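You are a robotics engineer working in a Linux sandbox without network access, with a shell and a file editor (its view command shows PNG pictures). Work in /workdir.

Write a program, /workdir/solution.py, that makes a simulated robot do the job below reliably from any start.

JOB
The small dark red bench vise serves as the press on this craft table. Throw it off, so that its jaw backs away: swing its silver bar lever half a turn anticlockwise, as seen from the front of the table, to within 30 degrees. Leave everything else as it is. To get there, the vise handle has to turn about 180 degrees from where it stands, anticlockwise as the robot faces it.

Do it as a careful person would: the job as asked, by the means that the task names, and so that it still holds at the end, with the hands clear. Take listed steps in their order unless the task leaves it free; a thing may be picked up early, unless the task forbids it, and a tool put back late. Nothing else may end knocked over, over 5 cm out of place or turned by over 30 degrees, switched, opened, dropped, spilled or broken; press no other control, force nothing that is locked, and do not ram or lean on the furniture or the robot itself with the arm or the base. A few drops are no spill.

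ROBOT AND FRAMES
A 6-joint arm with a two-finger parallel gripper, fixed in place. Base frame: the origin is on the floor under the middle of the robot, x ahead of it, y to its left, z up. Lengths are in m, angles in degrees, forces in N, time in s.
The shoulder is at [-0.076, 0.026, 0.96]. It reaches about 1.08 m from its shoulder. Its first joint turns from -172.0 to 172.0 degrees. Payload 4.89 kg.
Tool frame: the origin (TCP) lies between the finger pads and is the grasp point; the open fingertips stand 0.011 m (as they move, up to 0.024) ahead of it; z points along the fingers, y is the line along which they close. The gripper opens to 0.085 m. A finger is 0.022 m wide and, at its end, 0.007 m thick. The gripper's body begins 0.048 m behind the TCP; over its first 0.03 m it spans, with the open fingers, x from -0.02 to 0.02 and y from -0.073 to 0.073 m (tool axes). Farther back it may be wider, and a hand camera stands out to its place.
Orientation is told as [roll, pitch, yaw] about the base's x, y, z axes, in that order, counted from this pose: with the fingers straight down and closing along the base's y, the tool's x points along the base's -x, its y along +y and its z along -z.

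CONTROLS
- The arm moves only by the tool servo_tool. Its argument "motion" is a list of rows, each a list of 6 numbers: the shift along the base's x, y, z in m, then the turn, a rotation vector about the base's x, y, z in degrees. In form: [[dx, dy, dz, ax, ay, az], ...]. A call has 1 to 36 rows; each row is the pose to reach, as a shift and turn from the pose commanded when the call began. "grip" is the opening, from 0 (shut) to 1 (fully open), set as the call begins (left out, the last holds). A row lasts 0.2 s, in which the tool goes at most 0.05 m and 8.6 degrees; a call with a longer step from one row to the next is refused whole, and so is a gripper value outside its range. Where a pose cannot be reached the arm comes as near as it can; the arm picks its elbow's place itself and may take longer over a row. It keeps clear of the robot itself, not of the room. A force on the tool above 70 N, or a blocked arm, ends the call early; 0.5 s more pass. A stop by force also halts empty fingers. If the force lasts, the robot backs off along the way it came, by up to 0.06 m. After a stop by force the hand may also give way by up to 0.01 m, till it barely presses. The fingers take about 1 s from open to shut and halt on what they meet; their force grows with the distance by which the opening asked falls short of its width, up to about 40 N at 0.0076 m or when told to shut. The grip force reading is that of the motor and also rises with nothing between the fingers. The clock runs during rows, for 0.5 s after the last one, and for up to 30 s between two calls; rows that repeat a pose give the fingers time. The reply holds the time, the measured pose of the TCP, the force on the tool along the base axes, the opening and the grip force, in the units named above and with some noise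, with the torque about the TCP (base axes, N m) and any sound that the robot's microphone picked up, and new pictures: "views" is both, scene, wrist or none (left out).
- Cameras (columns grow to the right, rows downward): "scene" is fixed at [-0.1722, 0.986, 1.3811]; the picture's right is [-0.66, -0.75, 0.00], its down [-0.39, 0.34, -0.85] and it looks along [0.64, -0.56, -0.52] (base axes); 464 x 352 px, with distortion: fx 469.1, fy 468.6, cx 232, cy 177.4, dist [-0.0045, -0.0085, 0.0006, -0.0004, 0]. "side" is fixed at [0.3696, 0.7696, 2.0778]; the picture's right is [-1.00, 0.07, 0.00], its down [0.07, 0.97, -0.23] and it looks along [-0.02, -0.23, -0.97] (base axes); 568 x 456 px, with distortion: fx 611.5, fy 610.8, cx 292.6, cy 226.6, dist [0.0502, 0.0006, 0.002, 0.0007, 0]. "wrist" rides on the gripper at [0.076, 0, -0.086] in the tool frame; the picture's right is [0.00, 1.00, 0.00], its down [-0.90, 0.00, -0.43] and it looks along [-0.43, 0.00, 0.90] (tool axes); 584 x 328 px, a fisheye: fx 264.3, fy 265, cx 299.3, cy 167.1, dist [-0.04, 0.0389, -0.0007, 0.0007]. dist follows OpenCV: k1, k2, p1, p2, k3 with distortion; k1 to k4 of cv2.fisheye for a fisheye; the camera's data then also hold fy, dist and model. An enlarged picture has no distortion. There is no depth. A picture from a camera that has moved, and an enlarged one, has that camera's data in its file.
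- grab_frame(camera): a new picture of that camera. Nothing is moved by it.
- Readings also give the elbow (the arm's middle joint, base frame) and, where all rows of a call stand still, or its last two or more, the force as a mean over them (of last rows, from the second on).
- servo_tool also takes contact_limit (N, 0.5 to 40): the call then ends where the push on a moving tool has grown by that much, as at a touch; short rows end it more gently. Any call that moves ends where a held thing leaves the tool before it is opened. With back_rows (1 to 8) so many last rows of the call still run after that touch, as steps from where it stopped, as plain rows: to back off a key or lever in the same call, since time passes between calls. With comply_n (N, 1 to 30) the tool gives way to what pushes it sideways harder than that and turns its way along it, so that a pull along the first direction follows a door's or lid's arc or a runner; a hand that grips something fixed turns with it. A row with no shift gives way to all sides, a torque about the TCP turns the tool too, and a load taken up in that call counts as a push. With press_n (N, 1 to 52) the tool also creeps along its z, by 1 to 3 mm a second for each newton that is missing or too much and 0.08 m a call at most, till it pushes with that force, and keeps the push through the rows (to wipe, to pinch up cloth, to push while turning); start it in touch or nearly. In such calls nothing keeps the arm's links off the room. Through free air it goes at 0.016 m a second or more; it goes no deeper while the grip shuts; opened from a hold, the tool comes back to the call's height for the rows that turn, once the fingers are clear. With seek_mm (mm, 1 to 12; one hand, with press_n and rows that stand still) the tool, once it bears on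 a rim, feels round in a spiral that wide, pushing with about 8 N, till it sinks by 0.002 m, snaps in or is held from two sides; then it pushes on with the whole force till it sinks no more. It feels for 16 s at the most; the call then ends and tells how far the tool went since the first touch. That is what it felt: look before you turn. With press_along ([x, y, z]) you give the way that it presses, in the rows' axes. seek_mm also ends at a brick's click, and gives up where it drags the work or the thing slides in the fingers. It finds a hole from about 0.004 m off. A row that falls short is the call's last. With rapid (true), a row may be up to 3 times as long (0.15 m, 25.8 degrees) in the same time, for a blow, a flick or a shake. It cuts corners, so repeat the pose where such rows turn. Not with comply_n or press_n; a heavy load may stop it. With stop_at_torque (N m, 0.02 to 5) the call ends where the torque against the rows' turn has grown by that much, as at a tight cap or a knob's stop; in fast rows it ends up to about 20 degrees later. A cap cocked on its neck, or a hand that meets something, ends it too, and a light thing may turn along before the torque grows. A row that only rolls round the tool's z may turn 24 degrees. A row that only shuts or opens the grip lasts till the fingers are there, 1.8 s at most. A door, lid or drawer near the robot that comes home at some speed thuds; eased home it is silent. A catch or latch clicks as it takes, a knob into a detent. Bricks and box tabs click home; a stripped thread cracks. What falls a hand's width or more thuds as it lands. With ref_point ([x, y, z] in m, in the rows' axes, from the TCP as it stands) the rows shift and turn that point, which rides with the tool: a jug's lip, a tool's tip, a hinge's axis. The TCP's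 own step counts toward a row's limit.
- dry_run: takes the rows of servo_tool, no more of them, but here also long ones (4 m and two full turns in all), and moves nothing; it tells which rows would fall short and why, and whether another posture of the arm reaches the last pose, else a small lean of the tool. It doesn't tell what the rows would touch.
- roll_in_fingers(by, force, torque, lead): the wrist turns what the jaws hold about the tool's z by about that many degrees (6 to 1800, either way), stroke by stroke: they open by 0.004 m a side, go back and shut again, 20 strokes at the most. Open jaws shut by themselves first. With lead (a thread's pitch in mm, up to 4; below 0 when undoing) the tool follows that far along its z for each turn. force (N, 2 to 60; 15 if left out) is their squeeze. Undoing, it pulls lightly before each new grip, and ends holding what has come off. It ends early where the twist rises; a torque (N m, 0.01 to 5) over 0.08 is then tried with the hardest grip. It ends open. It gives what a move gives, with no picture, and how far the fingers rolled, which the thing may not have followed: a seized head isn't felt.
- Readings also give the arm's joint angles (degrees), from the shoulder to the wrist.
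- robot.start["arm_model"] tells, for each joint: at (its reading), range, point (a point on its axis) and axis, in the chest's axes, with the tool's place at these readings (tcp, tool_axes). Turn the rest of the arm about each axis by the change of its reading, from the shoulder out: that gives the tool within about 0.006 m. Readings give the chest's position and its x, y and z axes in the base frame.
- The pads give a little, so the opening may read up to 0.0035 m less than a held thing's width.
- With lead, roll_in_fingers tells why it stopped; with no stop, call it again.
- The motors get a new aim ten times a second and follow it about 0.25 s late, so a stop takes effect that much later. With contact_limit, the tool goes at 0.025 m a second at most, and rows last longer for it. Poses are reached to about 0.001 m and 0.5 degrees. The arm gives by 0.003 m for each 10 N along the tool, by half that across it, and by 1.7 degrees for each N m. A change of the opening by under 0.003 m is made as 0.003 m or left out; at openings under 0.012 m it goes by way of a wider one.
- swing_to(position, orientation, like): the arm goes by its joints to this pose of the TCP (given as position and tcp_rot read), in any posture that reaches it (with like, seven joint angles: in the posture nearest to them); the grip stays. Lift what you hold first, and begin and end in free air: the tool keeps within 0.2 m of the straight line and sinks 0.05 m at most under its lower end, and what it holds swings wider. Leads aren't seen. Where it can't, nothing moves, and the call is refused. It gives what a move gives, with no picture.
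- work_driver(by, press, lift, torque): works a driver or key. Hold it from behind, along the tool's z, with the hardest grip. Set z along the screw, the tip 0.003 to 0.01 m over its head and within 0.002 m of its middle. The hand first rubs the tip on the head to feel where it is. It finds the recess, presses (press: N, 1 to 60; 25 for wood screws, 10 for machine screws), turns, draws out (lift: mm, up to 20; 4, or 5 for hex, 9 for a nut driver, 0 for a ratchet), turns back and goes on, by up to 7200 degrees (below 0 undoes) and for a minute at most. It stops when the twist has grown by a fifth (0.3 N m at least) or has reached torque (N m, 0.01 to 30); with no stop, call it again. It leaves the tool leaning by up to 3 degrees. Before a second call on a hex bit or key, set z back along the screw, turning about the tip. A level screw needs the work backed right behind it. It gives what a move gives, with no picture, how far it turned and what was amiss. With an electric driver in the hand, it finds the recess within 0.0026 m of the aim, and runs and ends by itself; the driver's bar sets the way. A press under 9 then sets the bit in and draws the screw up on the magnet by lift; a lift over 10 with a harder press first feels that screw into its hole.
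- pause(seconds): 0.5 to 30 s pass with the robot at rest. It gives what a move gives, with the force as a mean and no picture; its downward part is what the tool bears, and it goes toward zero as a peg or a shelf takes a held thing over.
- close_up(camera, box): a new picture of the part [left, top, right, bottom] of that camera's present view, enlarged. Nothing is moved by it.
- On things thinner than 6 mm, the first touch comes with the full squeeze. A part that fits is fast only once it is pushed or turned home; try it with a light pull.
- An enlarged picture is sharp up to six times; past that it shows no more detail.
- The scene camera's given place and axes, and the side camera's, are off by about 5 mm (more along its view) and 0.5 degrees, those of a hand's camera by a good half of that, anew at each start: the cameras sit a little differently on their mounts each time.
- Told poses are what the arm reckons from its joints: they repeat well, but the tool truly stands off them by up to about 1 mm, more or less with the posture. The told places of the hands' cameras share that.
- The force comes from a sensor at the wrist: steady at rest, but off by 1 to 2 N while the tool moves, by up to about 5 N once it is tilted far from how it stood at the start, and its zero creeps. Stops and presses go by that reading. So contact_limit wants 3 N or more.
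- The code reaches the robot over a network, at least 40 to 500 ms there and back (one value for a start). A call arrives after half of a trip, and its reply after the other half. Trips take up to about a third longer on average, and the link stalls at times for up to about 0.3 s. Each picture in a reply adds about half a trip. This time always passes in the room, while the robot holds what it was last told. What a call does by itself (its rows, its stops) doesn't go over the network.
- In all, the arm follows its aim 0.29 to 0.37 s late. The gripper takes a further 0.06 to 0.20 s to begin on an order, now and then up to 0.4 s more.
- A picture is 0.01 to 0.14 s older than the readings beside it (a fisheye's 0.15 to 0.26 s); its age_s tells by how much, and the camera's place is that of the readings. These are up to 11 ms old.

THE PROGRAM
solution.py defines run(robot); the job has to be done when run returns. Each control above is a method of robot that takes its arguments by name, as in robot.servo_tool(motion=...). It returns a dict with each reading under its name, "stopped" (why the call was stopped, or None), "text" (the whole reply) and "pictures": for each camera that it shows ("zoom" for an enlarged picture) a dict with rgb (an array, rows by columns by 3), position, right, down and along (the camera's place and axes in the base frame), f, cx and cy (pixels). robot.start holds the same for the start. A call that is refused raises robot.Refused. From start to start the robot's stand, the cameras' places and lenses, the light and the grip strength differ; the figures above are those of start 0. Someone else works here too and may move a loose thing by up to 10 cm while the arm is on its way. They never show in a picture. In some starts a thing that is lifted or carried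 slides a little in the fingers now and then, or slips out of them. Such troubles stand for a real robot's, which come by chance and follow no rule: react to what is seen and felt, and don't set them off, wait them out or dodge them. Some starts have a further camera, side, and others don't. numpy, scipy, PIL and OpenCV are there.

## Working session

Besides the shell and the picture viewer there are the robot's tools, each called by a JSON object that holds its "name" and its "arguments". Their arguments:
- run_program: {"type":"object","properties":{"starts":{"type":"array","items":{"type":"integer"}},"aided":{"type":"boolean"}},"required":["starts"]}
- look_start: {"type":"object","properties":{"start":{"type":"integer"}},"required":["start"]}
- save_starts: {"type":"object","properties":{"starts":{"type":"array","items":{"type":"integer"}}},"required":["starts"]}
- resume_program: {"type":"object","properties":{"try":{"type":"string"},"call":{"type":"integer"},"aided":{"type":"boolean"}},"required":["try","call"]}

Start 0 reads:
time: 0.0
position: [0.0321, 0.5794, 0.9699]
tcp_rot: [0.0, 0.1, 0.1]
wrist_force: [0.0, 0.0, 0.0]
torque: [0.0, 0.0, 0.0]
opening: 0.0852
gripper_force: 0.0
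joint angles: [79.4, 14.5, 0.0, 99.5, 113.9, 89.9, 79.3]
elbow: [0.073, 0.106, 1.3721]
chest position: [0.0001, -0.0001, 0.9599]
chest axes: [[1.0, 0.0, 0.0], [0.0, 1.0, 0.0], [0.0, 0.0, 1.0]]
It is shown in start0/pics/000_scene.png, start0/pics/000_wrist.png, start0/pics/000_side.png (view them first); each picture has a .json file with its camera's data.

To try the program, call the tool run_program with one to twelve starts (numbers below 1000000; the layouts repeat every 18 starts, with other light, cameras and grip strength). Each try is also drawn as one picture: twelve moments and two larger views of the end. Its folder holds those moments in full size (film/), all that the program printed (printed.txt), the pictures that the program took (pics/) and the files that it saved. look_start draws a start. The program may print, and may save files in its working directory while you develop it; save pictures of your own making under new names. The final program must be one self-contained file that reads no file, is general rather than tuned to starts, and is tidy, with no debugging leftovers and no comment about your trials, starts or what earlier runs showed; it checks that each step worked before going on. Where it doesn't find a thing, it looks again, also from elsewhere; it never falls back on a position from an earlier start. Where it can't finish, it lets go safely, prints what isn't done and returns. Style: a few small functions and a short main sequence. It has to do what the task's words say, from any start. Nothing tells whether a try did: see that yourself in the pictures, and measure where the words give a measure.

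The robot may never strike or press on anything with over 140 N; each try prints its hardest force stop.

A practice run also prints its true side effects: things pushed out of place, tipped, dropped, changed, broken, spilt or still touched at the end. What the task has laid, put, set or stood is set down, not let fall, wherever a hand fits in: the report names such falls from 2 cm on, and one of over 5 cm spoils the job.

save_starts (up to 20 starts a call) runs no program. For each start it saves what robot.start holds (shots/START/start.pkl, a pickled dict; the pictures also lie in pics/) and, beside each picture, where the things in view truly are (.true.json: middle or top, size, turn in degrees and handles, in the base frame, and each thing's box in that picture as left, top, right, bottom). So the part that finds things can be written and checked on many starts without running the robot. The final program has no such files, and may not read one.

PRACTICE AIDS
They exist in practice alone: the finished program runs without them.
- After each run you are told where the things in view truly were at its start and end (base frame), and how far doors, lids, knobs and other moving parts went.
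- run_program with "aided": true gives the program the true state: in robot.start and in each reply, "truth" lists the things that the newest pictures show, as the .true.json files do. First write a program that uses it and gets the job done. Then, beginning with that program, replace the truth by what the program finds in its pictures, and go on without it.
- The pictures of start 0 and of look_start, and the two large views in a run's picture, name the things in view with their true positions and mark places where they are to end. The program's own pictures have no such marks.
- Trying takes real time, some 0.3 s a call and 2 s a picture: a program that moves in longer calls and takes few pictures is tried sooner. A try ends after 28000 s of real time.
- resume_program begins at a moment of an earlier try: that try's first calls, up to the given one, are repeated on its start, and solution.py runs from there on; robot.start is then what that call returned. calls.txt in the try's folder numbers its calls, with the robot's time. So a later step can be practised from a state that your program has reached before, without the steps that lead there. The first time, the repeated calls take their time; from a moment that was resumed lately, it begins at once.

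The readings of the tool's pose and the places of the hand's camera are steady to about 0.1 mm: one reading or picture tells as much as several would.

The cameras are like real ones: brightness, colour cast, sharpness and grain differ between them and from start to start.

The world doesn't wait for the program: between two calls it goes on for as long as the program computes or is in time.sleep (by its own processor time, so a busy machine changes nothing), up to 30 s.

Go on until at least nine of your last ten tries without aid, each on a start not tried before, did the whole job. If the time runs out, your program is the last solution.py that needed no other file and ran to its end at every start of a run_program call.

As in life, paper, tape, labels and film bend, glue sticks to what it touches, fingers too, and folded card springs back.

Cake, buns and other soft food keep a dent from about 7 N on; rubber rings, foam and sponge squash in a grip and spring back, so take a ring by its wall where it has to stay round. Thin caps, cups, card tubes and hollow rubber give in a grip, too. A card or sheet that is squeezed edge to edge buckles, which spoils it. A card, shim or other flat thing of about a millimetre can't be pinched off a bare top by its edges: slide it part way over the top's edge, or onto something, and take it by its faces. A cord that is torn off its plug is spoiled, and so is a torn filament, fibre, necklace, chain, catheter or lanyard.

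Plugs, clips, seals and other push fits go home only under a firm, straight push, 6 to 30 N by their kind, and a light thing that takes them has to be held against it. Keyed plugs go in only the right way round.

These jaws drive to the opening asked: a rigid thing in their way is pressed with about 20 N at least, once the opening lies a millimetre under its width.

```bash
cd /workdir; ls -laR . | head -50; cat start0/pics/*.json
```

```text
.:
total 16
drwxr-xr-x  4 agent agent 4096 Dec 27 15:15 .
drwxr-xr-x 22 root  root  4096 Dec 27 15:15 ..
drwxr-xr-x  2 agent agent 4096 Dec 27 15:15 pics
drwxr-xr-x  3 agent agent 4096 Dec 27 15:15 start0

./pics:
total 8
drwxr-xr-x 2 agent agent 4096 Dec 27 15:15 .
drwxr-xr-x 4 agent agent 4096 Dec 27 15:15 ..

./start0:
total 12
drwxr-xr-x 3 agent agent 4096 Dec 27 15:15 .
drwxr-xr-x 4 agent agent 4096 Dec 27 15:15 ..
drwxr-xr-x 2 agent agent 4096 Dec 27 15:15 pics

./start0/pics:
total 912
drwxr-xr-x 2 agent agent   4096 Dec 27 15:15 .
drwxr-xr-x 3 agent agent   4096 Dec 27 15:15 ..
-rw-r--r-- 1 agent agent    277 Jan  1  1970 000_scene.json
-rw-r--r-- 1 agent agent 211740 Jan  1  1970 000_scene.png
-rw-r--r-- 1 agent agent    274 Jan  1  1970 000_side.json
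-rw-r--r-- 1 agent agent 425678 Jan  1  1970 000_side.png
-rw-r--r-- 1 agent agent    271 Jan  1  1970 000_wrist.json
-rw-r--r-- 1 agent agent 272526 Jan  1  1970 000_wrist.png
{"position": [-0.1722, 0.986, 1.3811], "right": [-0.6615, -0.75, 0.0], "down": [-0.3911, 0.3449, -0.8533], "along": [0.6399, -0.5644, -0.5215], "f": 469.1, "cx": 232.0, "cy": 177.4, "fy": 468.6, "dist": [-0.0045, -0.0085, 0.0006, -0.0004, 0], "model": "radial", "age_s": 0.085}{"position": [0.3696, 0.7696, 2.0778], "right": [-0.9974, 0.0726, 0.0], "down": [0.0706, 0.9707, -0.2295], "along": [-0.0167, -0.2289, -0.9733], "f": 611.5, "cx": 292.6, "cy": 226.6, "fy": 610.8, "dist": [0.0502, 0.0006, 0.002, 0.0007, 0], "model": "radial", "age_s": 0.063}{"position": [-0.0433, 0.5796, 1.056], "right": [-0.0026, 1.0, -0.0003], "down": [0.9035, 0.0025, 0.4287], "along": [0.4287, 0.0009, -0.9035], "f": 264.3, "cx": 299.3, "cy": 167.1, "fy": 265.0, "dist": [-0.04, 0.0389, -0.0007, 0.0007], "model": "fisheye", "age_s": 0.193}
```

View /workdir/start0/pics/000_scene.png

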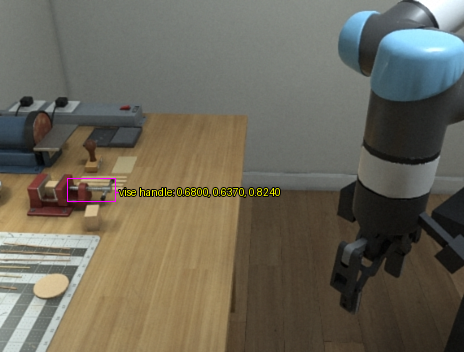

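View /workdir/start0/pics/000_wrist.png

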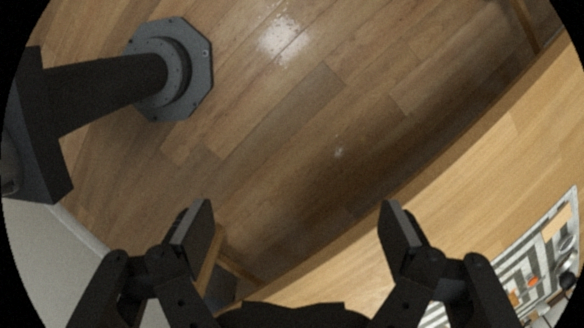

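View /workdir/start0/pics/000_side.png

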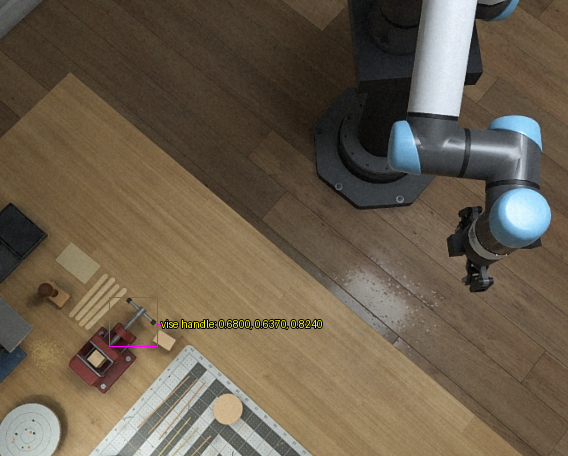

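{"name": "save_starts", "arguments": {"starts": [0,1,2,3,4,5,6,7,8,9,10,11,12,13,14,15,16,17]}}

```text
shots/0: start.pkl, pics/000_scene.true.json, pics/000_wrist.true.json, pics/000_side.true.json
shots/1: start.pkl, pics/000_scene.true.json, pics/000_wrist.true.json, pics/000_side.true.json
shots/2: start.pkl, pics/000_scene.true.json, pics/000_wrist.true.json, pics/000_side.true.json
shots/3: start.pkl, pics/000_scene.true.json, pics/000_wrist.true.json, pics/000_side.true.json
shots/4: start.pkl, pics/000_scene.true.json, pics/000_wrist.true.json, pics/000_side.true.json
shots/5: start.pkl, pics/000_scene.true.json, pics/000_wrist.true.json, pics/000_side.true.json
shots/6: start.pkl, pics/000_scene.true.json, pics/000_wrist.true.json, pics/000_side.true.json
shots/7: start.pkl, pics/000_scene.true.json, pics/000_wrist.true.json, pics/000_side.true.json
shots/8: start.pkl, pics/000_scene.true.json, pics/000_wrist.true.json, pics/000_side.true.json
shots/9: start.pkl, pics/000_scene.true.json, pics/000_wrist.true.json, pics/000_side.true.json
shots/10: start.pkl, pics/000_scene.true.json, pics/000_wrist.true.json, pics/000_side.true.json
shots/11: start.pkl, pics/000_scene.true.json, pics/000_wrist.true.json, pics/000_side.true.json
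shots/12: start.pkl, pics/000_scene.true.json, pics/000_wrist.true.json, pics/000_side.true.json
shots/13: start.pkl, pics/000_scene.true.json, pics/000_wrist.true.json, pics/000_side.true.json
shots/14: start.pkl, pics/000_scene.true.json, pics/000_wrist.true.json, pics/000_side.true.json
shots/15: start.pkl, pics/000_scene.true.json, pics/000_wrist.true.json, pics/000_side.true.json
shots/16: start.pkl, pics/000_scene.true.json, pics/000_wrist.true.json, pics/000_side.true.json
shots/17: start.pkl, pics/000_scene.true.json, pics/000_wrist.true.json, pics/000_side.true.json
```

```bash
cd /workdir; ls -R shots | head -40; python3 -c "import cv2, scipy, numpy; print(cv2.__version__, scipy.__version__, numpy.__version__)"; nproc; free -g; pip list 2>/dev/null
```

```text
shots:
0
1
10
11
12
13
14
15
16
17
2
3
4
5
6
7
8
9

shots/0:
pics
start.pkl

shots/0/pics:
000_scene.json
000_scene.png
000_scene.true.json
000_side.json
000_side.png
000_side.true.json
000_wrist.json
000_wrist.png
000_wrist.true.json

shots/1:
pics
start.pkl

shots/1/pics:
4.12.0 1.16.1 2.3.5
2
               total        used        free      shared  buff/cache   available
Mem:               3           0           3           0           0           3
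Swap:              0           0           0
```

```bash
cd /workdir; cat shots/0/pics/*.true.json; python3 -c "
import pickle
s=pickle.load(open('shots/0/start.pkl','rb'))
for k,v in s.items():
    if k=='pictures':
        for c,p in v.items():
            print(c,{a:(b.shape if a=='rgb' else b) for a,b in p.items()})
    else: print(k,v)
"
for i in $(seq 0 17); do echo $i; cat shots/$i/pics/000_scene.true.json | tr -d ' \n'; echo; done
```

```text
{"time_s": 0.0, "things": [{"name": "vise handle", "centre": [0.68, 0.637, 0.824], "handles": [[0.68, 0.604, 0.824]], "moves": "turns", "axis": [0.71, 0.71, 0.0], "pivot": [0.7, 0.658, 0.824], "now": 0.0, "shut_open": [-1440.0, 3720.0], "box": [67, 178, 115, 201]}]}{"time_s": 0.0, "things": [{"name": "vise handle", "centre": [0.68, 0.637, 0.824], "handles": [[0.68, 0.604, 0.824]], "moves": "turns", "axis": [0.71, 0.71, 0.0], "pivot": [0.7, 0.658, 0.824], "now": 0.0, "shut_open": [-1440.0, 3720.0], "box": [109, 297, 157, 346]}]}{"time_s": 0.0, "things": [{"name": "vise handle", "centre": [0.68, 0.637, 0.824], "handles": [[0.68, 0.604, 0.824]], "moves": "turns", "axis": [0.71, 0.71, 0.0], "pivot": [0.7, 0.658, 0.824], "now": 0.0, "shut_open": [-1440.0, 3720.0]}]}stopped None
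text time: 0.0
position: [0.0321, 0.5794, 0.9699]
tcp_rot: [0.0, 0.1, 0.1]
wrist_force: [0.0, 0.0, 0.0]
torque: [0.0, 0.0, 0.0]
opening: 0.0852
gripper_force: 0.0
joint angles: [79.4, 14.5, 0.0, 99.5, 113.9, 89.9, 79.3]
elbow: [0.073, 0.106, 1.3721]
chest position: [0.0001, -0.0001, 0.9599]
chest axes: [[1.0, 0.0, 0.0], [0.0, 1.0, 0.0], [0.0, 0.0, 1.0]]
time 0.0
position [0.0321, 0.5794, 0.9699]
tcp_rot [0.0, 0.1, 0.1]
wrist_force [0.0, 0.0, 0.0]
torque [0.0, 0.0, 0.0]
opening 0.0852
gripper_force 0.0
joint angles [79.4, 14.5, 0.0, 99.5, 113.9, 89.9, 79.3]
elbow [0.073, 0.106, 1.3721]
chest position [0.0001, -0.0001, 0.9599]
chest axes [[1.0, 0.0, 0.0], [0.0, 1.0, 0.0], [0.0, 0.0, 1.0]]
scene {'position': array([-0.1722,  0.986 ,  1.3811]), 'right': array([-0.6615, -0.75  ,  0.    ]), 'down': array([-0.3911,  0.3449, -0.8533]), 'along': array([ 0.6399, -0.5644, -0.5215]), 'f': 469.1, 'cx': 232.0, 'cy': 177.4, 'fy': 468.6, 'dist': array([-0.0045, -0.0085,  0.0006, -0.0004,  0.    ]), 'model': 'radial', 'age_s': 0.085, 'rgb': (352, 464, 3)}
wrist {'position': array([-0.0433,  0.5796,  1.056 ]), 'right': array([-2.6e-03,  1.0e+00, -3.0e-04]), 'down': array([0.9035, 0.0025, 0.4287]), 'along': array([ 4.287e-01,  9.000e-04, -9.035e-01]), 'f': 264.3, 'cx': 299.3, 'cy': 167.1, 'fy': 265.0, 'dist': array([-0.04  ,  0.0389, -0.0007,  0.0007]), 'model': 'fisheye', 'age_s': 0.193, 'rgb': (328, 584, 3)}
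side {'position': array([0.3696, 0.7696, 2.0778]), 'right': array([-0.9974,  0.0726,  0.    ]), 'down': array([ 0.0706,  0.9707, -0.2295]), 'along': array([-0.0167, -0.2289, -0.9733]), 'f': 611.5, 'cx': 292.6, 'cy': 226.6, 'fy': 610.8, 'dist': array([0.0502, 0.0006, 0.002 , 0.0007, 0.    ]), 'model': 'radial', 'age_s': 0.063, 'rgb': (456, 568, 3)}
arm_model {'at': [79.37, 14.47, 0.0, 99.51, 113.95, 89.93, 79.27], 'range': [[-170.0, 170.0], [-95.0, 112.0], [0.0, 0.0], [2.0, 164.0], [-66.0, 273.0], [-170.0, 170.0], [-175.0, 175.0]], 'point': [[0.06, 0.0, 0.0], [-0.0756, 0.0255, 0.0], [-0.0756, 0.0255, 0.0], [0.0727, 0.1057, 0.4115], [0.1388, 0.4577, 0.2522], [0.014, 0.4811, 0.2522], [0.0323, 0.5794, 0.1522]], 'axis': [[0.0, 0.0, 1.0], [-0.9828, 0.1844, 0.0], [0.0, 0.0, 0.0], [-0.9828, 0.1844, 0.0], [0.9828, -0.1844, 0.0], [-0.1844, -0.9828, 0.0005], [-0.0014, -0.0003, -1.0]], 'slides': [False, False, False, False, False, False, False], 'tcp': [0.0321, 0.5794, 0.0101], 'tool_axes': [[-1.0, -0.0018, 0.0014], [-0.0018, 1.0, -0.0003], [-0.0014, -0.0003, -1.0]]}
0
{"time_s":0.0,"things":[{"name":"visehandle","centre":[0.68,0.637,0.824],"handles":[[0.68,0.604,0.824]],"moves":"turns","axis":[0.71,0.71,0.0],"pivot":[0.7,0.658,0.824],"now":0.0,"shut_open":[-1440.0,3720.0],"box":[67,178,115,201]}]}
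1
{"time_s":0.0,"things":[{"name":"visehandle","centre":[0.75,0.708,0.824],"handles":[[0.751,0.675,0.824]],"moves":"turns","axis":[0.71,0.71,0.0],"pivot":[0.77,0.729,0.824],"now":0.0,"shut_open":[-1440.0,3720.0],"box":[356,262,413,319]}]}
2
{"time_s":0.0,"things":[{"name":"visehandle","centre":[0.751,0.637,0.824],"handles":[[0.751,0.604,0.824]],"moves":"turns","axis":[0.71,0.71,0.0],"pivot":[0.771,0.658,0.824],"now":0.0,"shut_open":[-1440.0,3720.0],"box":[44,274,110,317]}]}
3
{"time_s":0.0,"things":[{"name":"visehandle","centre":[0.68,0.638,0.824],"handles":[[0.68,0.604,0.824]],"moves":"turns","axis":[0.71,0.71,0.0],"pivot":[0.7,0.658,0.824],"now":0.0,"shut_open":[-1440.0,3720.0],"box":[342,186,397,221]}]}
4
{"time_s":0.0,"things":[{"name":"visehandle","centre":[0.751,0.708,0.824],"handles":[[0.751,0.675,0.824]],"moves":"turns","axis":[0.71,0.71,0.0],"pivot":[0.771,0.728,0.824],"now":0.0,"shut_open":[-1440.0,3720.0],"box":[27,214,84,252]}]}
5
{"time_s":0.0,"things":[{"name":"visehandle","centre":[0.751,0.637,0.824],"handles":[[0.751,0.604,0.824]],"moves":"turns","axis":[0.71,0.71,0.0],"pivot":[0.771,0.658,0.824],"now":0.0,"shut_open":[-1440.0,3720.0],"box":[331,174,383,203]}]}
6
{"time_s":0.0,"things":[{"name":"visehandle","centre":[0.68,0.637,0.824],"handles":[[0.68,0.604,0.824]],"moves":"turns","axis":[0.71,0.71,0.0],"pivot":[0.7,0.658,0.824],"now":0.0,"shut_open":[-1440.0,3720.0],"box":[138,291,190,356]},{"name":"woodenblock","centre":[0.619,0.682,0.8],"size":[0.04,0.025,0.04],"yaw":-35.0,"tilt":0,"foot_top_z":[0.78,0.82],"box":[195,314,225,344]},{"name":"woodendisc","centre":[0.501,0.826,0.785],"size":[0.06,0.06,0.006],"yaw":-45.0,"tilt":0,"foot_top_z":[0.782,0.788]}]}
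7
{"time_s":0.0,"things":[{"name":"visehandle","centre":[0.751,0.708,0.824],"handles":[[0.751,0.675,0.824]],"moves":"turns","axis":[0.71,0.71,0.0],"pivot":[0.771,0.728,0.824],"now":0.0,"shut_open":[-1440.0,3720.0],"box":[37,271,105,321]}]}
8
{"time_s":0.0,"things":[{"name":"visehandle","centre":[0.751,0.637,0.824],"handles":[[0.751,0.604,0.824]],"moves":"turns","axis":[0.71,0.71,0.0],"pivot":[0.771,0.658,0.824],"now":0.0,"shut_open":[-1440.0,3720.0],"box":[339,237,405,277]}]}
9
{"time_s":0.0,"things":[{"name":"visehandle","centre":[0.68,0.637,0.824],"handles":[[0.68,0.604,0.824]],"moves":"turns","axis":[0.71,0.71,0.0],"pivot":[0.7,0.658,0.824],"now":0.0,"shut_open":[-1440.0,3720.0],"box":[345,251,416,293]}]}
10
{"time_s":0.0,"things":[{"name":"visehandle","centre":[0.751,0.708,0.824],"handles":[[0.751,0.675,0.824]],"moves":"turns","axis":[0.71,0.71,0.0],"pivot":[0.771,0.728,0.824],"now":0.0,"shut_open":[-1440.0,3720.0],"box":[263,293,313,344]}]}
11
{"time_s":0.0,"things":[{"name":"visehandle","centre":[0.75,0.638,0.824],"handles":[[0.751,0.604,0.824]],"moves":"turns","axis":[0.71,0.71,0.0],"pivot":[0.77,0.658,0.824],"now":0.0,"shut_open":[-1440.0,3720.0],"box":[359,267,421,325]}]}
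12
{"time_s":0.0,"things":[{"name":"visehandle","centre":[0.68,0.637,0.824],"handles":[[0.68,0.604,0.824]],"moves":"turns","axis":[0.71,0.71,0.0],"pivot":[0.7,0.658,0.824],"now":0.0,"shut_open":[-1440.0,3720.0],"box":[369,240,433,277]}]}
13
{"time_s":0.0,"things":[{"name":"visehandle","centre":[0.751,0.708,0.824],"handles":[[0.751,0.675,0.824]],"moves":"turns","axis":[0.71,0.71,0.0],"pivot":[0.771,0.728,0.824],"now":0.0,"shut_open":[-1440.0,3720.0],"box":[360,230,425,269]}]}
14
{"time_s":0.0,"things":[{"name":"visehandle","centre":[0.751,0.637,0.824],"handles":[[0.751,0.604,0.824]],"moves":"turns","axis":[0.71,0.71,0.0],"pivot":[0.771,0.658,0.824],"now":0.0,"shut_open":[-1440.0,3720.0],"box":[29,249,90,297]}]}
15
{"time_s":0.0,"things":[{"name":"visehandle","centre":[0.751,0.708,0.824],"handles":[[0.751,0.675,0.824]],"moves":"turns","axis":[0.71,0.71,0.0],"pivot":[0.771,0.728,0.824],"now":0.0,"shut_open":[-1440.0,3720.0],"box":[370,267,427,317]}]}
16
{"time_s":0.0,"things":[{"name":"visehandle","centre":[0.75,0.638,0.824],"handles":[[0.751,0.604,0.824]],"moves":"turns","axis":[0.71,0.71,0.0],"pivot":[0.77,0.658,0.824],"now":0.0,"shut_open":[-1440.0,3720.0],"box":[219,278,277,338]},{"name":"woodenblock","centre":[0.689,0.683,0.8],"size":[0.04,0.025,0.04],"yaw":-35.0,"tilt":0,"foot_top_z":[0.78,0.82],"box":[285,274,322,317]},{"name":"woodendisc","centre":[0.571,0.826,0.785],"size":[0.06,0.06,0.006],"yaw":-45.0,"tilt":0,"foot_top_z":[0.782,0.788],"box":[407,268,452,303]}]}
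17
{"time_s":0.0,"things":[{"name":"visehandle","centre":[0.751,0.637,0.824],"handles":[[0.751,0.604,0.824]],"moves":"turns","axis":[0.71,0.71,0.0],"pivot":[0.771,0.658,0.824],"now":0.0,"shut_open":[-1440.0,3720.0],"box":[308,287,386,343]}]}
```

```bash
cd /workdir; mkdir -p dev; python3 -c "
import pickle, numpy as np, cv2
for cam in ['scene','side','wrist']:
    ims=[]
    for i in range(18):
        s=pickle.load(open(f'shots/{i}/start.pkl','rb'))
        p=s['pictures'][cam]
        im=cv2.resize(p['rgb'][...,::-1].copy(),(464,352))
        cv2.putText(im,str(i),(5,20),0,0.7,(0,255,255),2)
        ims.append(im)
        print(cam,i,p['rgb'].shape,np.round(p['position'],3),np.round(p['along'],2),p['f'],p['model'], s['position'] if cam=='wrist' else '', s['tcp_rot'] if cam=='wrist' else '')
    for k in range(2):
        cv2.imwrite(f'dev/{cam}{k}.png',np.vstack([np.hstack(ims[k*9+r*3:k*9+r*3+3]) for r in range(3)]))
"
```

```text
scene 0 (352, 464, 3) [-0.172  0.986  1.381] [ 0.64 -0.56 -0.52] 469.1 radial  
scene 1 (352, 464, 3) [1.097 0.518 1.58 ] [-0.57 -0.11 -0.82] 469.1 radial  
scene 2 (352, 464, 3) [0.305 0.883 1.399] [ 0.45 -0.65 -0.61] 469.1 radial  
scene 3 (352, 464, 3) [0.661 0.07  1.533] [-0.26  0.57 -0.78] 469.1 radial  
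scene 4 (352, 464, 3) [0.198 0.698 1.559] [ 0.51 -0.34 -0.79] 469.1 radial  
scene 5 (352, 464, 3) [ 0.802 -0.057  1.481] [-0.3   0.66 -0.69] 469.1 radial  
scene 6 (352, 464, 3) [0.715 0.944 1.477] [-0.3  -0.57 -0.77] 469.1 radial  
scene 7 (352, 464, 3) [0.53  1.191 1.395] [-0.04 -0.8  -0.6 ] 469.1 radial  
scene 8 (352, 464, 3) [1.067 0.274 1.438] [-0.65  0.29 -0.71] 469.1 radial  
scene 9 (352, 464, 3) [1.211 0.376 1.298] [-0.87  0.08 -0.49] 469.1 radial  
scene 10 (352, 464, 3) [1.013 0.619 1.501] [-0.67 -0.08 -0.74] 342.5 radial  
scene 11 (352, 464, 3) [1.075 0.417 1.577] [-0.57 -0.07 -0.82] 469.1 radial  
scene 12 (352, 464, 3) [1.152 0.22  1.394] [-0.78  0.24 -0.58] 469.1 radial  
scene 13 (352, 464, 3) [1.089 0.306 1.421] [-0.68  0.3  -0.67] 469.1 radial  
scene 14 (352, 464, 3) [0.472 1.118 1.515] [-0.03 -0.72 -0.7 ] 465.9 radial  
scene 15 (352, 464, 3) [1.276 0.634 1.463] [-0.7  -0.29 -0.66] 469.1 radial  
scene 16 (352, 464, 3) [1.096 0.813 1.302] [-0.7  -0.41 -0.58] 469.1 radial  
scene 17 (352, 464, 3) [1.136 0.442 1.326] [-0.82  0.11 -0.56] 451.9 radial  
side 0 (456, 568, 3) [0.37  0.77  2.078] [-0.02 -0.23 -0.97] 611.5 radial  
side 1 (456, 568, 3) [0.466 0.489 1.706] [ 0.19  0.08 -0.98] 611.5 radial  
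side 2 (456, 568, 3) [0.864 0.214 1.718] [-0.37  0.13 -0.92] 538.5 radial  
side 3 (456, 568, 3) [0.291 0.559 1.622] [ 0.38 -0.14 -0.91] 611.5 radial  
side 4 (456, 568, 3) [0.914 0.59  2.004] [-0.3  -0.11 -0.95] 611.5 radial  
side 5 (456, 568, 3) [0.896 0.48  1.996] [-0.24 -0.07 -0.97] 611.5 radial  
side 6 (456, 568, 3) [0.754 0.297 1.927] [-0.26  0.22 -0.94] 611.5 radial  
side 7 (456, 568, 3) [0.7   0.732 2.04 ] [-0.19 -0.16 -0.97] 611.5 radial  
side 8 (456, 568, 3) [0.483 0.661 1.62 ] [ 0.13 -0.26 -0.96] 611.5 radial  
side 9 (456, 568, 3) [0.754 0.604 1.617] [-0.22 -0.24 -0.94] 575.1 radial  
side 10 (456, 568, 3) [0.615 1.036 2.039] [-0.17 -0.32 -0.93] 611.5 radial  
side 11 (456, 568, 3) [0.471 0.433 1.695] [ 0.16 -0.1  -0.98] 571.9 radial  
side 12 (456, 568, 3) [0.478 0.538 1.651] [ 0.16 -0.2  -0.97] 611.5 radial  
side 13 (456, 568, 3) [0.886 0.756 1.95 ] [-0.26 -0.21 -0.94] 611.5 radial  
side 14 (456, 568, 3) [0.467 0.536 1.706] [ 0.2  -0.09 -0.98] 611.5 radial  
side 15 (456, 568, 3) [0.785 0.567 2.106] [-0.13 -0.15 -0.98] 611.5 radial  
side 16 (456, 568, 3) [0.7   0.667 1.974] [-0.13 -0.13 -0.98] 611.5 radial  
side 17 (456, 568, 3) [0.352 0.697 1.719] [ 0.12 -0.3  -0.95] 535.9 radial  
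wrist 0 (328, 584, 3) [-0.043  0.58   1.056] [ 0.43  0.   -0.9 ] 264.3 fisheye [0.0321, 0.5794, 0.9699] [0.0, 0.1, 0.1]
wrist 1 (328, 584, 3) [0.468 0.133 1.07 ] [ 0.43  0.   -0.9 ] 264.3 fisheye [0.5444, 0.1318, 0.9833] [0.0, 0.0, 0.0]
wrist 2 (328, 584, 3) [0.484 0.003 1.117] [ 0.43  0.   -0.9 ] 264.3 fisheye [0.5609, 0.0029, 1.0305] [0.0, -0.1, 0.0]
wrist 3 (328, 584, 3) [0.287 0.288 1.102] [ 0.43 -0.   -0.9 ] 264.3 fisheye [0.3631, 0.2868, 1.0146] [0.0, 0.1, 0.1]
wrist 4 (328, 584, 3) [0.354 0.243 1.145] [ 0.43 -0.   -0.9 ] 264.3 fisheye [0.4304, 0.2425, 1.0586] [0.0, 0.0, 0.0]
wrist 5 (328, 584, 3) [0.452 0.189 1.095] [ 0.43  0.   -0.9 ] 264.3 fisheye [0.5277, 0.1894, 1.0085] [0.0, 0.1, 0.0]
wrist 6 (328, 584, 3) [0.23  0.515 1.048] [ 0.43 -0.   -0.9 ] 264.3 fisheye [0.3077, 0.5149, 0.9618] [0.0, 0.0, 0.0]
wrist 7 (328, 584, 3) [0.145 0.434 1.155] [ 0.43 -0.   -0.9 ] 264.3 fisheye [0.2218, 0.4327, 1.0682] [0.0, 0.0, 0.0]
wrist 8 (328, 584, 3) [0.354 0.327 1.081] [ 0.43 -0.   -0.9 ] 264.3 fisheye [0.4304, 0.328, 0.994] [0.0, 0.0, 0.0]
wrist 9 (328, 584, 3) [0.44  0.217 1.102] [ 0.43  0.   -0.9 ] 264.3 fisheye [0.5162, 0.2181, 1.0157] [0.0, 0.0, 0.1]
wrist 10 (328, 584, 3) [-0.032  0.628  1.126] [ 0.43 -0.   -0.9 ] 264.3 fisheye [0.0454, 0.6285, 1.0388] [-0.1, 0.0, 0.0]
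wrist 11 (328, 584, 3) [0.449 0.099 1.156] [ 0.43 -0.   -0.9 ] 264.3 fisheye [0.5261, 0.0996, 1.0689] [0.0, 0.1, 0.0]
wrist 12 (328, 584, 3) [0.46  0.166 1.077] [ 0.43 -0.   -0.9 ] 264.3 fisheye [0.5353, 0.1664, 0.9901] [-0.1, -0.1, 0.2]
wrist 13 (328, 584, 3) [0.378 0.35  1.106] [ 0.43 -0.   -0.9 ] 264.3 fisheye [0.4545, 0.3487, 1.0188] [0.0, 0.1, -0.1]
wrist 14 (328, 584, 3) [0.093 0.602 1.098] [ 0.43 -0.   -0.9 ] 264.3 fisheye [0.1693, 0.6009, 1.0107] [0.0, 0.0, 0.0]
wrist 15 (328, 584, 3) [5.500e-01 1.000e-03 1.049e+00] [ 0.43 -0.   -0.9 ] 264.3 fisheye [0.6257, 0.0022, 0.9628] [0.0, 0.0, 0.0]
wrist 16 (328, 584, 3) [0.319 0.488 1.108] [ 0.43  0.   -0.9 ] 264.3 fisheye [0.3952, 0.4871, 1.0209] [0.0, 0.0, 0.1]
wrist 17 (328, 584, 3) [0.054 0.458 1.104] [ 0.43  0.   -0.9 ] 264.3 fisheye [0.1298, 0.459, 1.0176] [0.0, 0.0, 0.0]
```

View /workdir/dev/scene0.png

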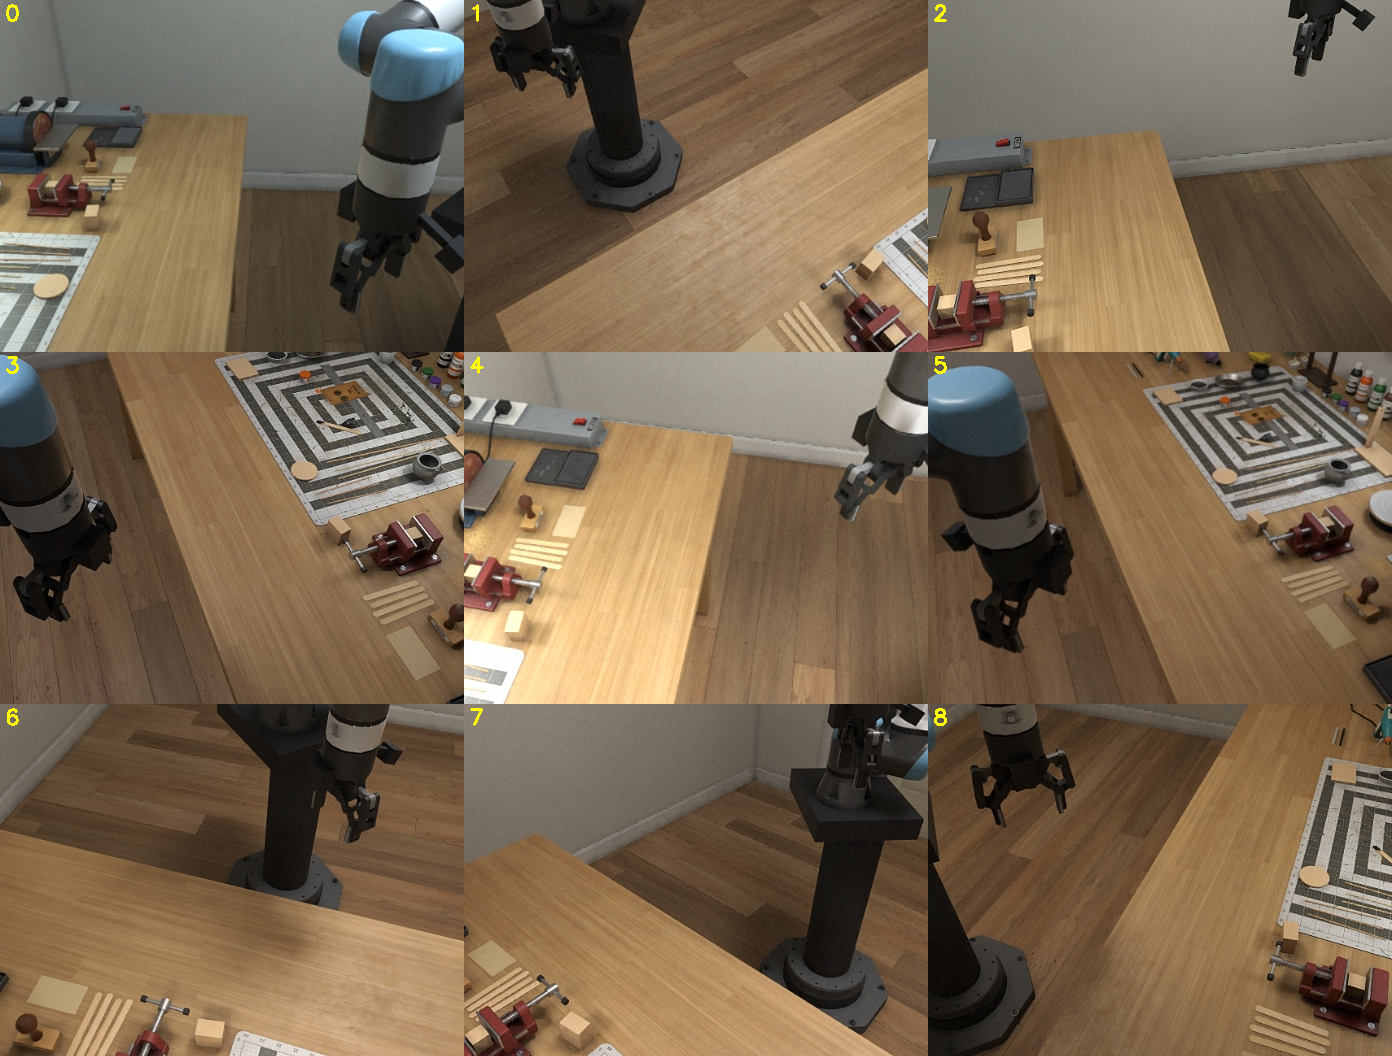

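View /workdir/dev/scene1.png

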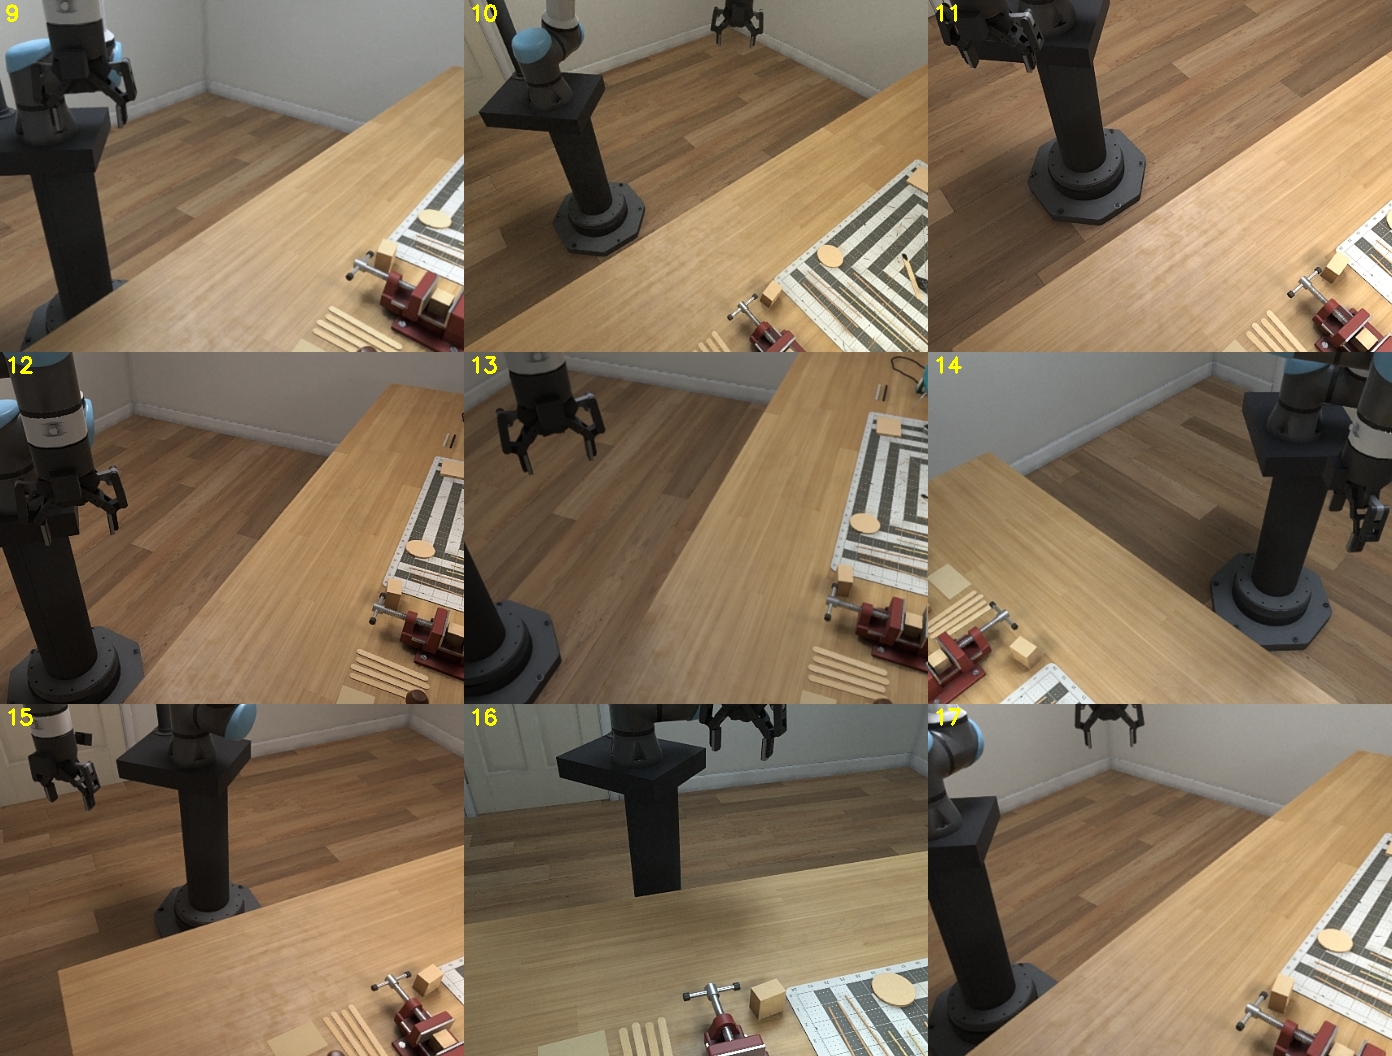

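View /workdir/dev/side0.png

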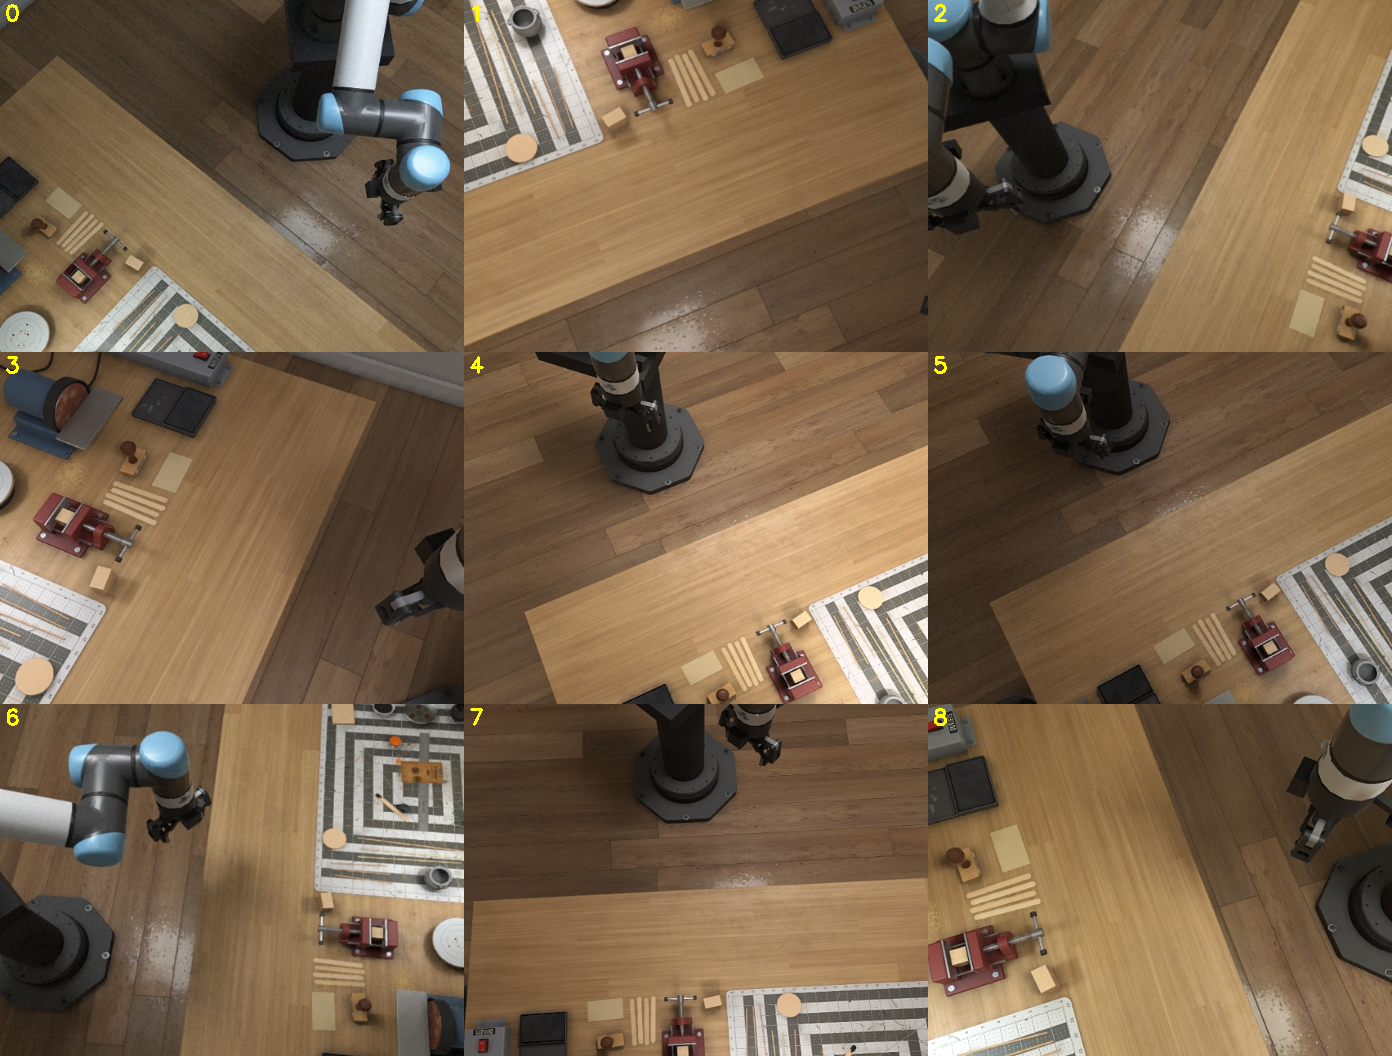

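View /workdir/dev/wrist0.png

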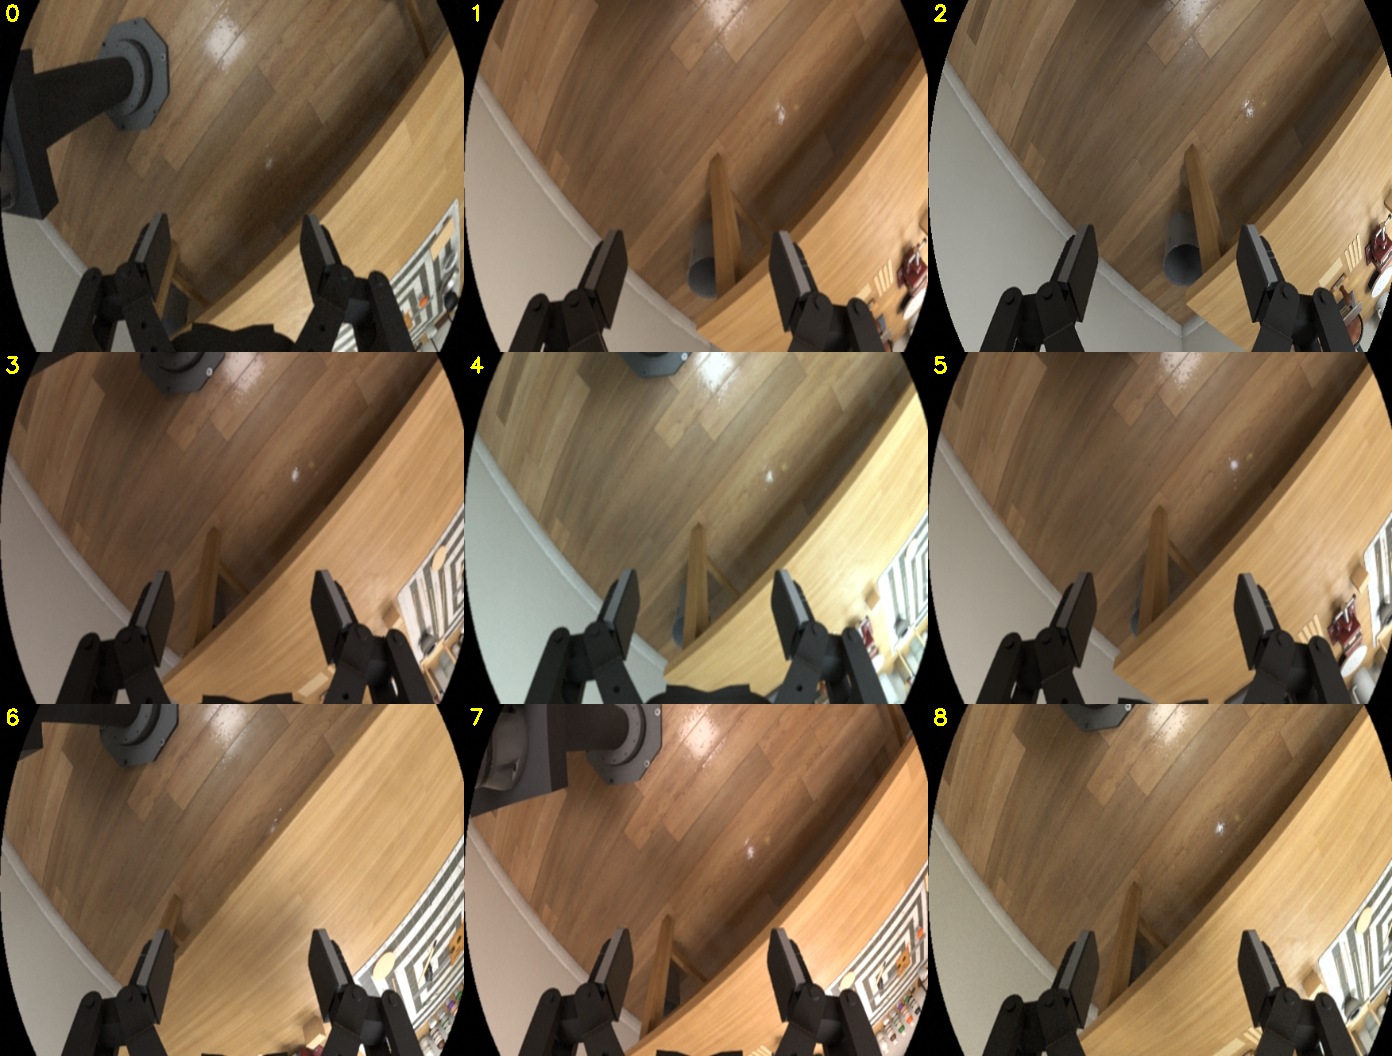

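```bash
cd /workdir; for i in 1 6 16; do for c in side wrist; do cat shots/$i/pics/000_$c.true.json; echo; done; done
cat > solution.py <<'EOF'
import numpy as np, pickle
from scipy.spatial.transform import Rotation as Rot
R0=np.diag([-1.,1,-1])
def pose(r): return np.array(r['position']), Rot.from_euler('xyz',r['tcp_rot'],degrees=True).as_matrix()@R0
def rows(p0,Ra,p1,Rb,step=0.04,turn=7):
    rv=Rot.from_matrix(Rb@Ra.T).as_rotvec(degrees=True)
    n=int(max(1,np.ceil(np.linalg.norm(p1-p0)/step),np.ceil(np.linalg.norm(rv)/turn)))
    return [list(np.r_[(p1-p0)*k/n,rv*k/n]) for k in range(1,n+1)]
def ori(yaw,tilt): return Rot.from_euler('xyz',[0,-tilt,yaw],degrees=True).as_matrix()@R0
def run(robot):
    r=robot.start
    t=[x for x in r['truth'] if x['name']=='vise handle'][0]
    print(r['truth'])
    a=np.array(t['axis']);a/=np.linalg.norm(a); left=np.cross([0,0,1],a)
    hub=np.array(t['pivot'])-0.0523*a
    for cam in ('scene','side'):
        if cam in r['pictures']:
            pic=r['pictures'][cam]
            d=hub+0.04*a-pic['position']; u=pic['cx']+pic['f']*(d@pic['right'])/(d@pic['along']); v=pic['cy']+pic['f']*(d@pic['down'])/(d@pic['along'])
            h,w=pic['rgb'].shape[:2]
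            z=robot.close_up(camera=cam,box=[max(0,u-60),max(0,v-50),min(w,u+60),min(h,v+50)])
            print(z['text'], {k:(v if k!='rgb' else v.shape) for k,v in z['pictures']['zoom'].items()})
    p,R=pose(r)
    for tilt in (0,10,20,30,40):
        print(tilt,robot.dry_run(motion=rows(p,R,hub+[0,0,0.04],ori(45,tilt),1,90))['text'])
    log=[]
    for off,yaw,tilt,g in [(-0.10*a+[0,0,0.15],45,15,1),(-0.05*a+[0,0,0.06],45,25,1),(-0.03*a+[0,0,0.02],45,35,1),(-0.05*a+[0,0,0.06]-0.08*left,75,30,1),(-0.03*a+[0,0,0.05],45,30,0)]:
        p,R=pose(r)
        r=robot.servo_tool(motion=rows(p,R,hub+off,ori(yaw,tilt))+[rows(p,R,hub+off,ori(yaw,tilt))[-1]]*3,grip=g,views='both')
        print(r['text'])
        log.append(r)
        z=robot.close_up(camera='wrist',box=[200,60,400,260]); log.append(z)
        print({k:(v if k!='rgb' else v.shape) for k,v in z['pictures']['zoom'].items()})
    pickle.dump(log,open('log.pkl','wb'))
EOF
```

```text
{"time_s": 0.0, "things": [{"name": "vise handle", "centre": [0.75, 0.708, 0.824], "handles": [[0.751, 0.675, 0.824]], "moves": "turns", "axis": [0.71, 0.71, 0.0], "pivot": [0.77, 0.729, 0.824], "now": 0.0, "shut_open": [-1440.0, 3720.0], "box": [208, 88, 257, 152]}]}
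{"time_s": 0.0, "things": [{"name": "vise handle", "centre": [0.75, 0.708, 0.824], "handles": [[0.751, 0.675, 0.824]], "moves": "turns", "axis": [0.71, 0.71, 0.0], "pivot": [0.77, 0.729, 0.824], "now": 0.0, "shut_open": [-1440.0, 3720.0], "box": [553, 220, 583, 260]}]}
{"time_s": 0.0, "things": [{"name": "vise handle", "centre": [0.68, 0.637, 0.824], "handles": [[0.68, 0.604, 0.824]], "moves": "turns", "axis": [0.71, 0.71, 0.0], "pivot": [0.7, 0.658, 0.824], "now": 0.0, "shut_open": [-1440.0, 3720.0], "box": [388, 271, 442, 313]}, {"name": "wooden block", "centre": [0.619, 0.682, 0.8], "size": [0.04, 0.025, 0.04], "yaw": -35.0, "tilt": 0, "foot_top_z": [0.78, 0.82], "box": [390, 244, 409, 271]}, {"name": "wooden disc", "centre": [0.501, 0.826, 0.785], "size": [0.06, 0.06, 0.006], "yaw": -45.0, "tilt": 0, "foot_top_z": [0.782, 0.788], "box": [394, 161, 424, 188]}]}
{"time_s": 0.0, "things": [{"name": "vise handle", "centre": [0.68, 0.637, 0.824], "handles": [[0.68, 0.604, 0.824]], "moves": "turns", "axis": [0.71, 0.71, 0.0], "pivot": [0.7, 0.658, 0.824], "now": 0.0, "shut_open": [-1440.0, 3720.0], "box": [363, 321, 379, 332]}, {"name": "wooden block", "centre": [0.619, 0.682, 0.8], "size": [0.04, 0.025, 0.04], "yaw": -35.0, "tilt": 0, "foot_top_z": [0.78, 0.82], "box": [378, 287, 414, 324]}, {"name": "wooden disc", "centre": [0.501, 0.826, 0.785], "size": [0.06, 0.06, 0.006], "yaw": -45.0, "tilt": 0, "foot_top_z": [0.782, 0.788], "box": [467, 228, 498, 260]}]}
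{"time_s": 0.0, "things": [{"name": "vise handle", "centre": [0.75, 0.638, 0.824], "handles": [[0.751, 0.604, 0.824]], "moves": "turns", "axis": [0.71, 0.71, 0.0], "pivot": [0.77, 0.658, 0.824], "now": 0.0, "shut_open": [-1440.0, 3720.0], "box": [239, 332, 281, 387]}, {"name": "wooden block", "centre": [0.689, 0.683, 0.8], "size": [0.04, 0.025, 0.04], "yaw": -35.0, "tilt": 0, "foot_top_z": [0.78, 0.82], "box": [289, 335, 312, 352]}, {"name": "wooden disc", "centre": [0.571, 0.826, 0.785], "size": [0.06, 0.06, 0.006], "yaw": -45.0, "tilt": 0, "foot_top_z": [0.782, 0.788], "box": [383, 338, 415, 371]}]}
{"time_s": 0.0, "things": [{"name": "vise handle", "centre": [0.75, 0.638, 0.824], "handles": [[0.751, 0.604, 0.824]], "moves": "turns", "axis": [0.71, 0.71, 0.0], "pivot": [0.77, 0.658, 0.824], "now": 0.0, "shut_open": [-1440.0, 3720.0], "box": [353, 289, 400, 323]}, {"name": "wooden block", "centre": [0.689, 0.683, 0.8], "size": [0.04, 0.025, 0.04], "yaw": -35.0, "tilt": 0, "foot_top_z": [0.78, 0.82], "box": [388, 263, 412, 292]}, {"name": "wooden disc", "centre": [0.571, 0.826, 0.785], "size": [0.06, 0.06, 0.006], "yaw": -45.0, "tilt": 0, "foot_top_z": [0.782, 0.788], "box": [469, 200, 497, 230]}]}
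```

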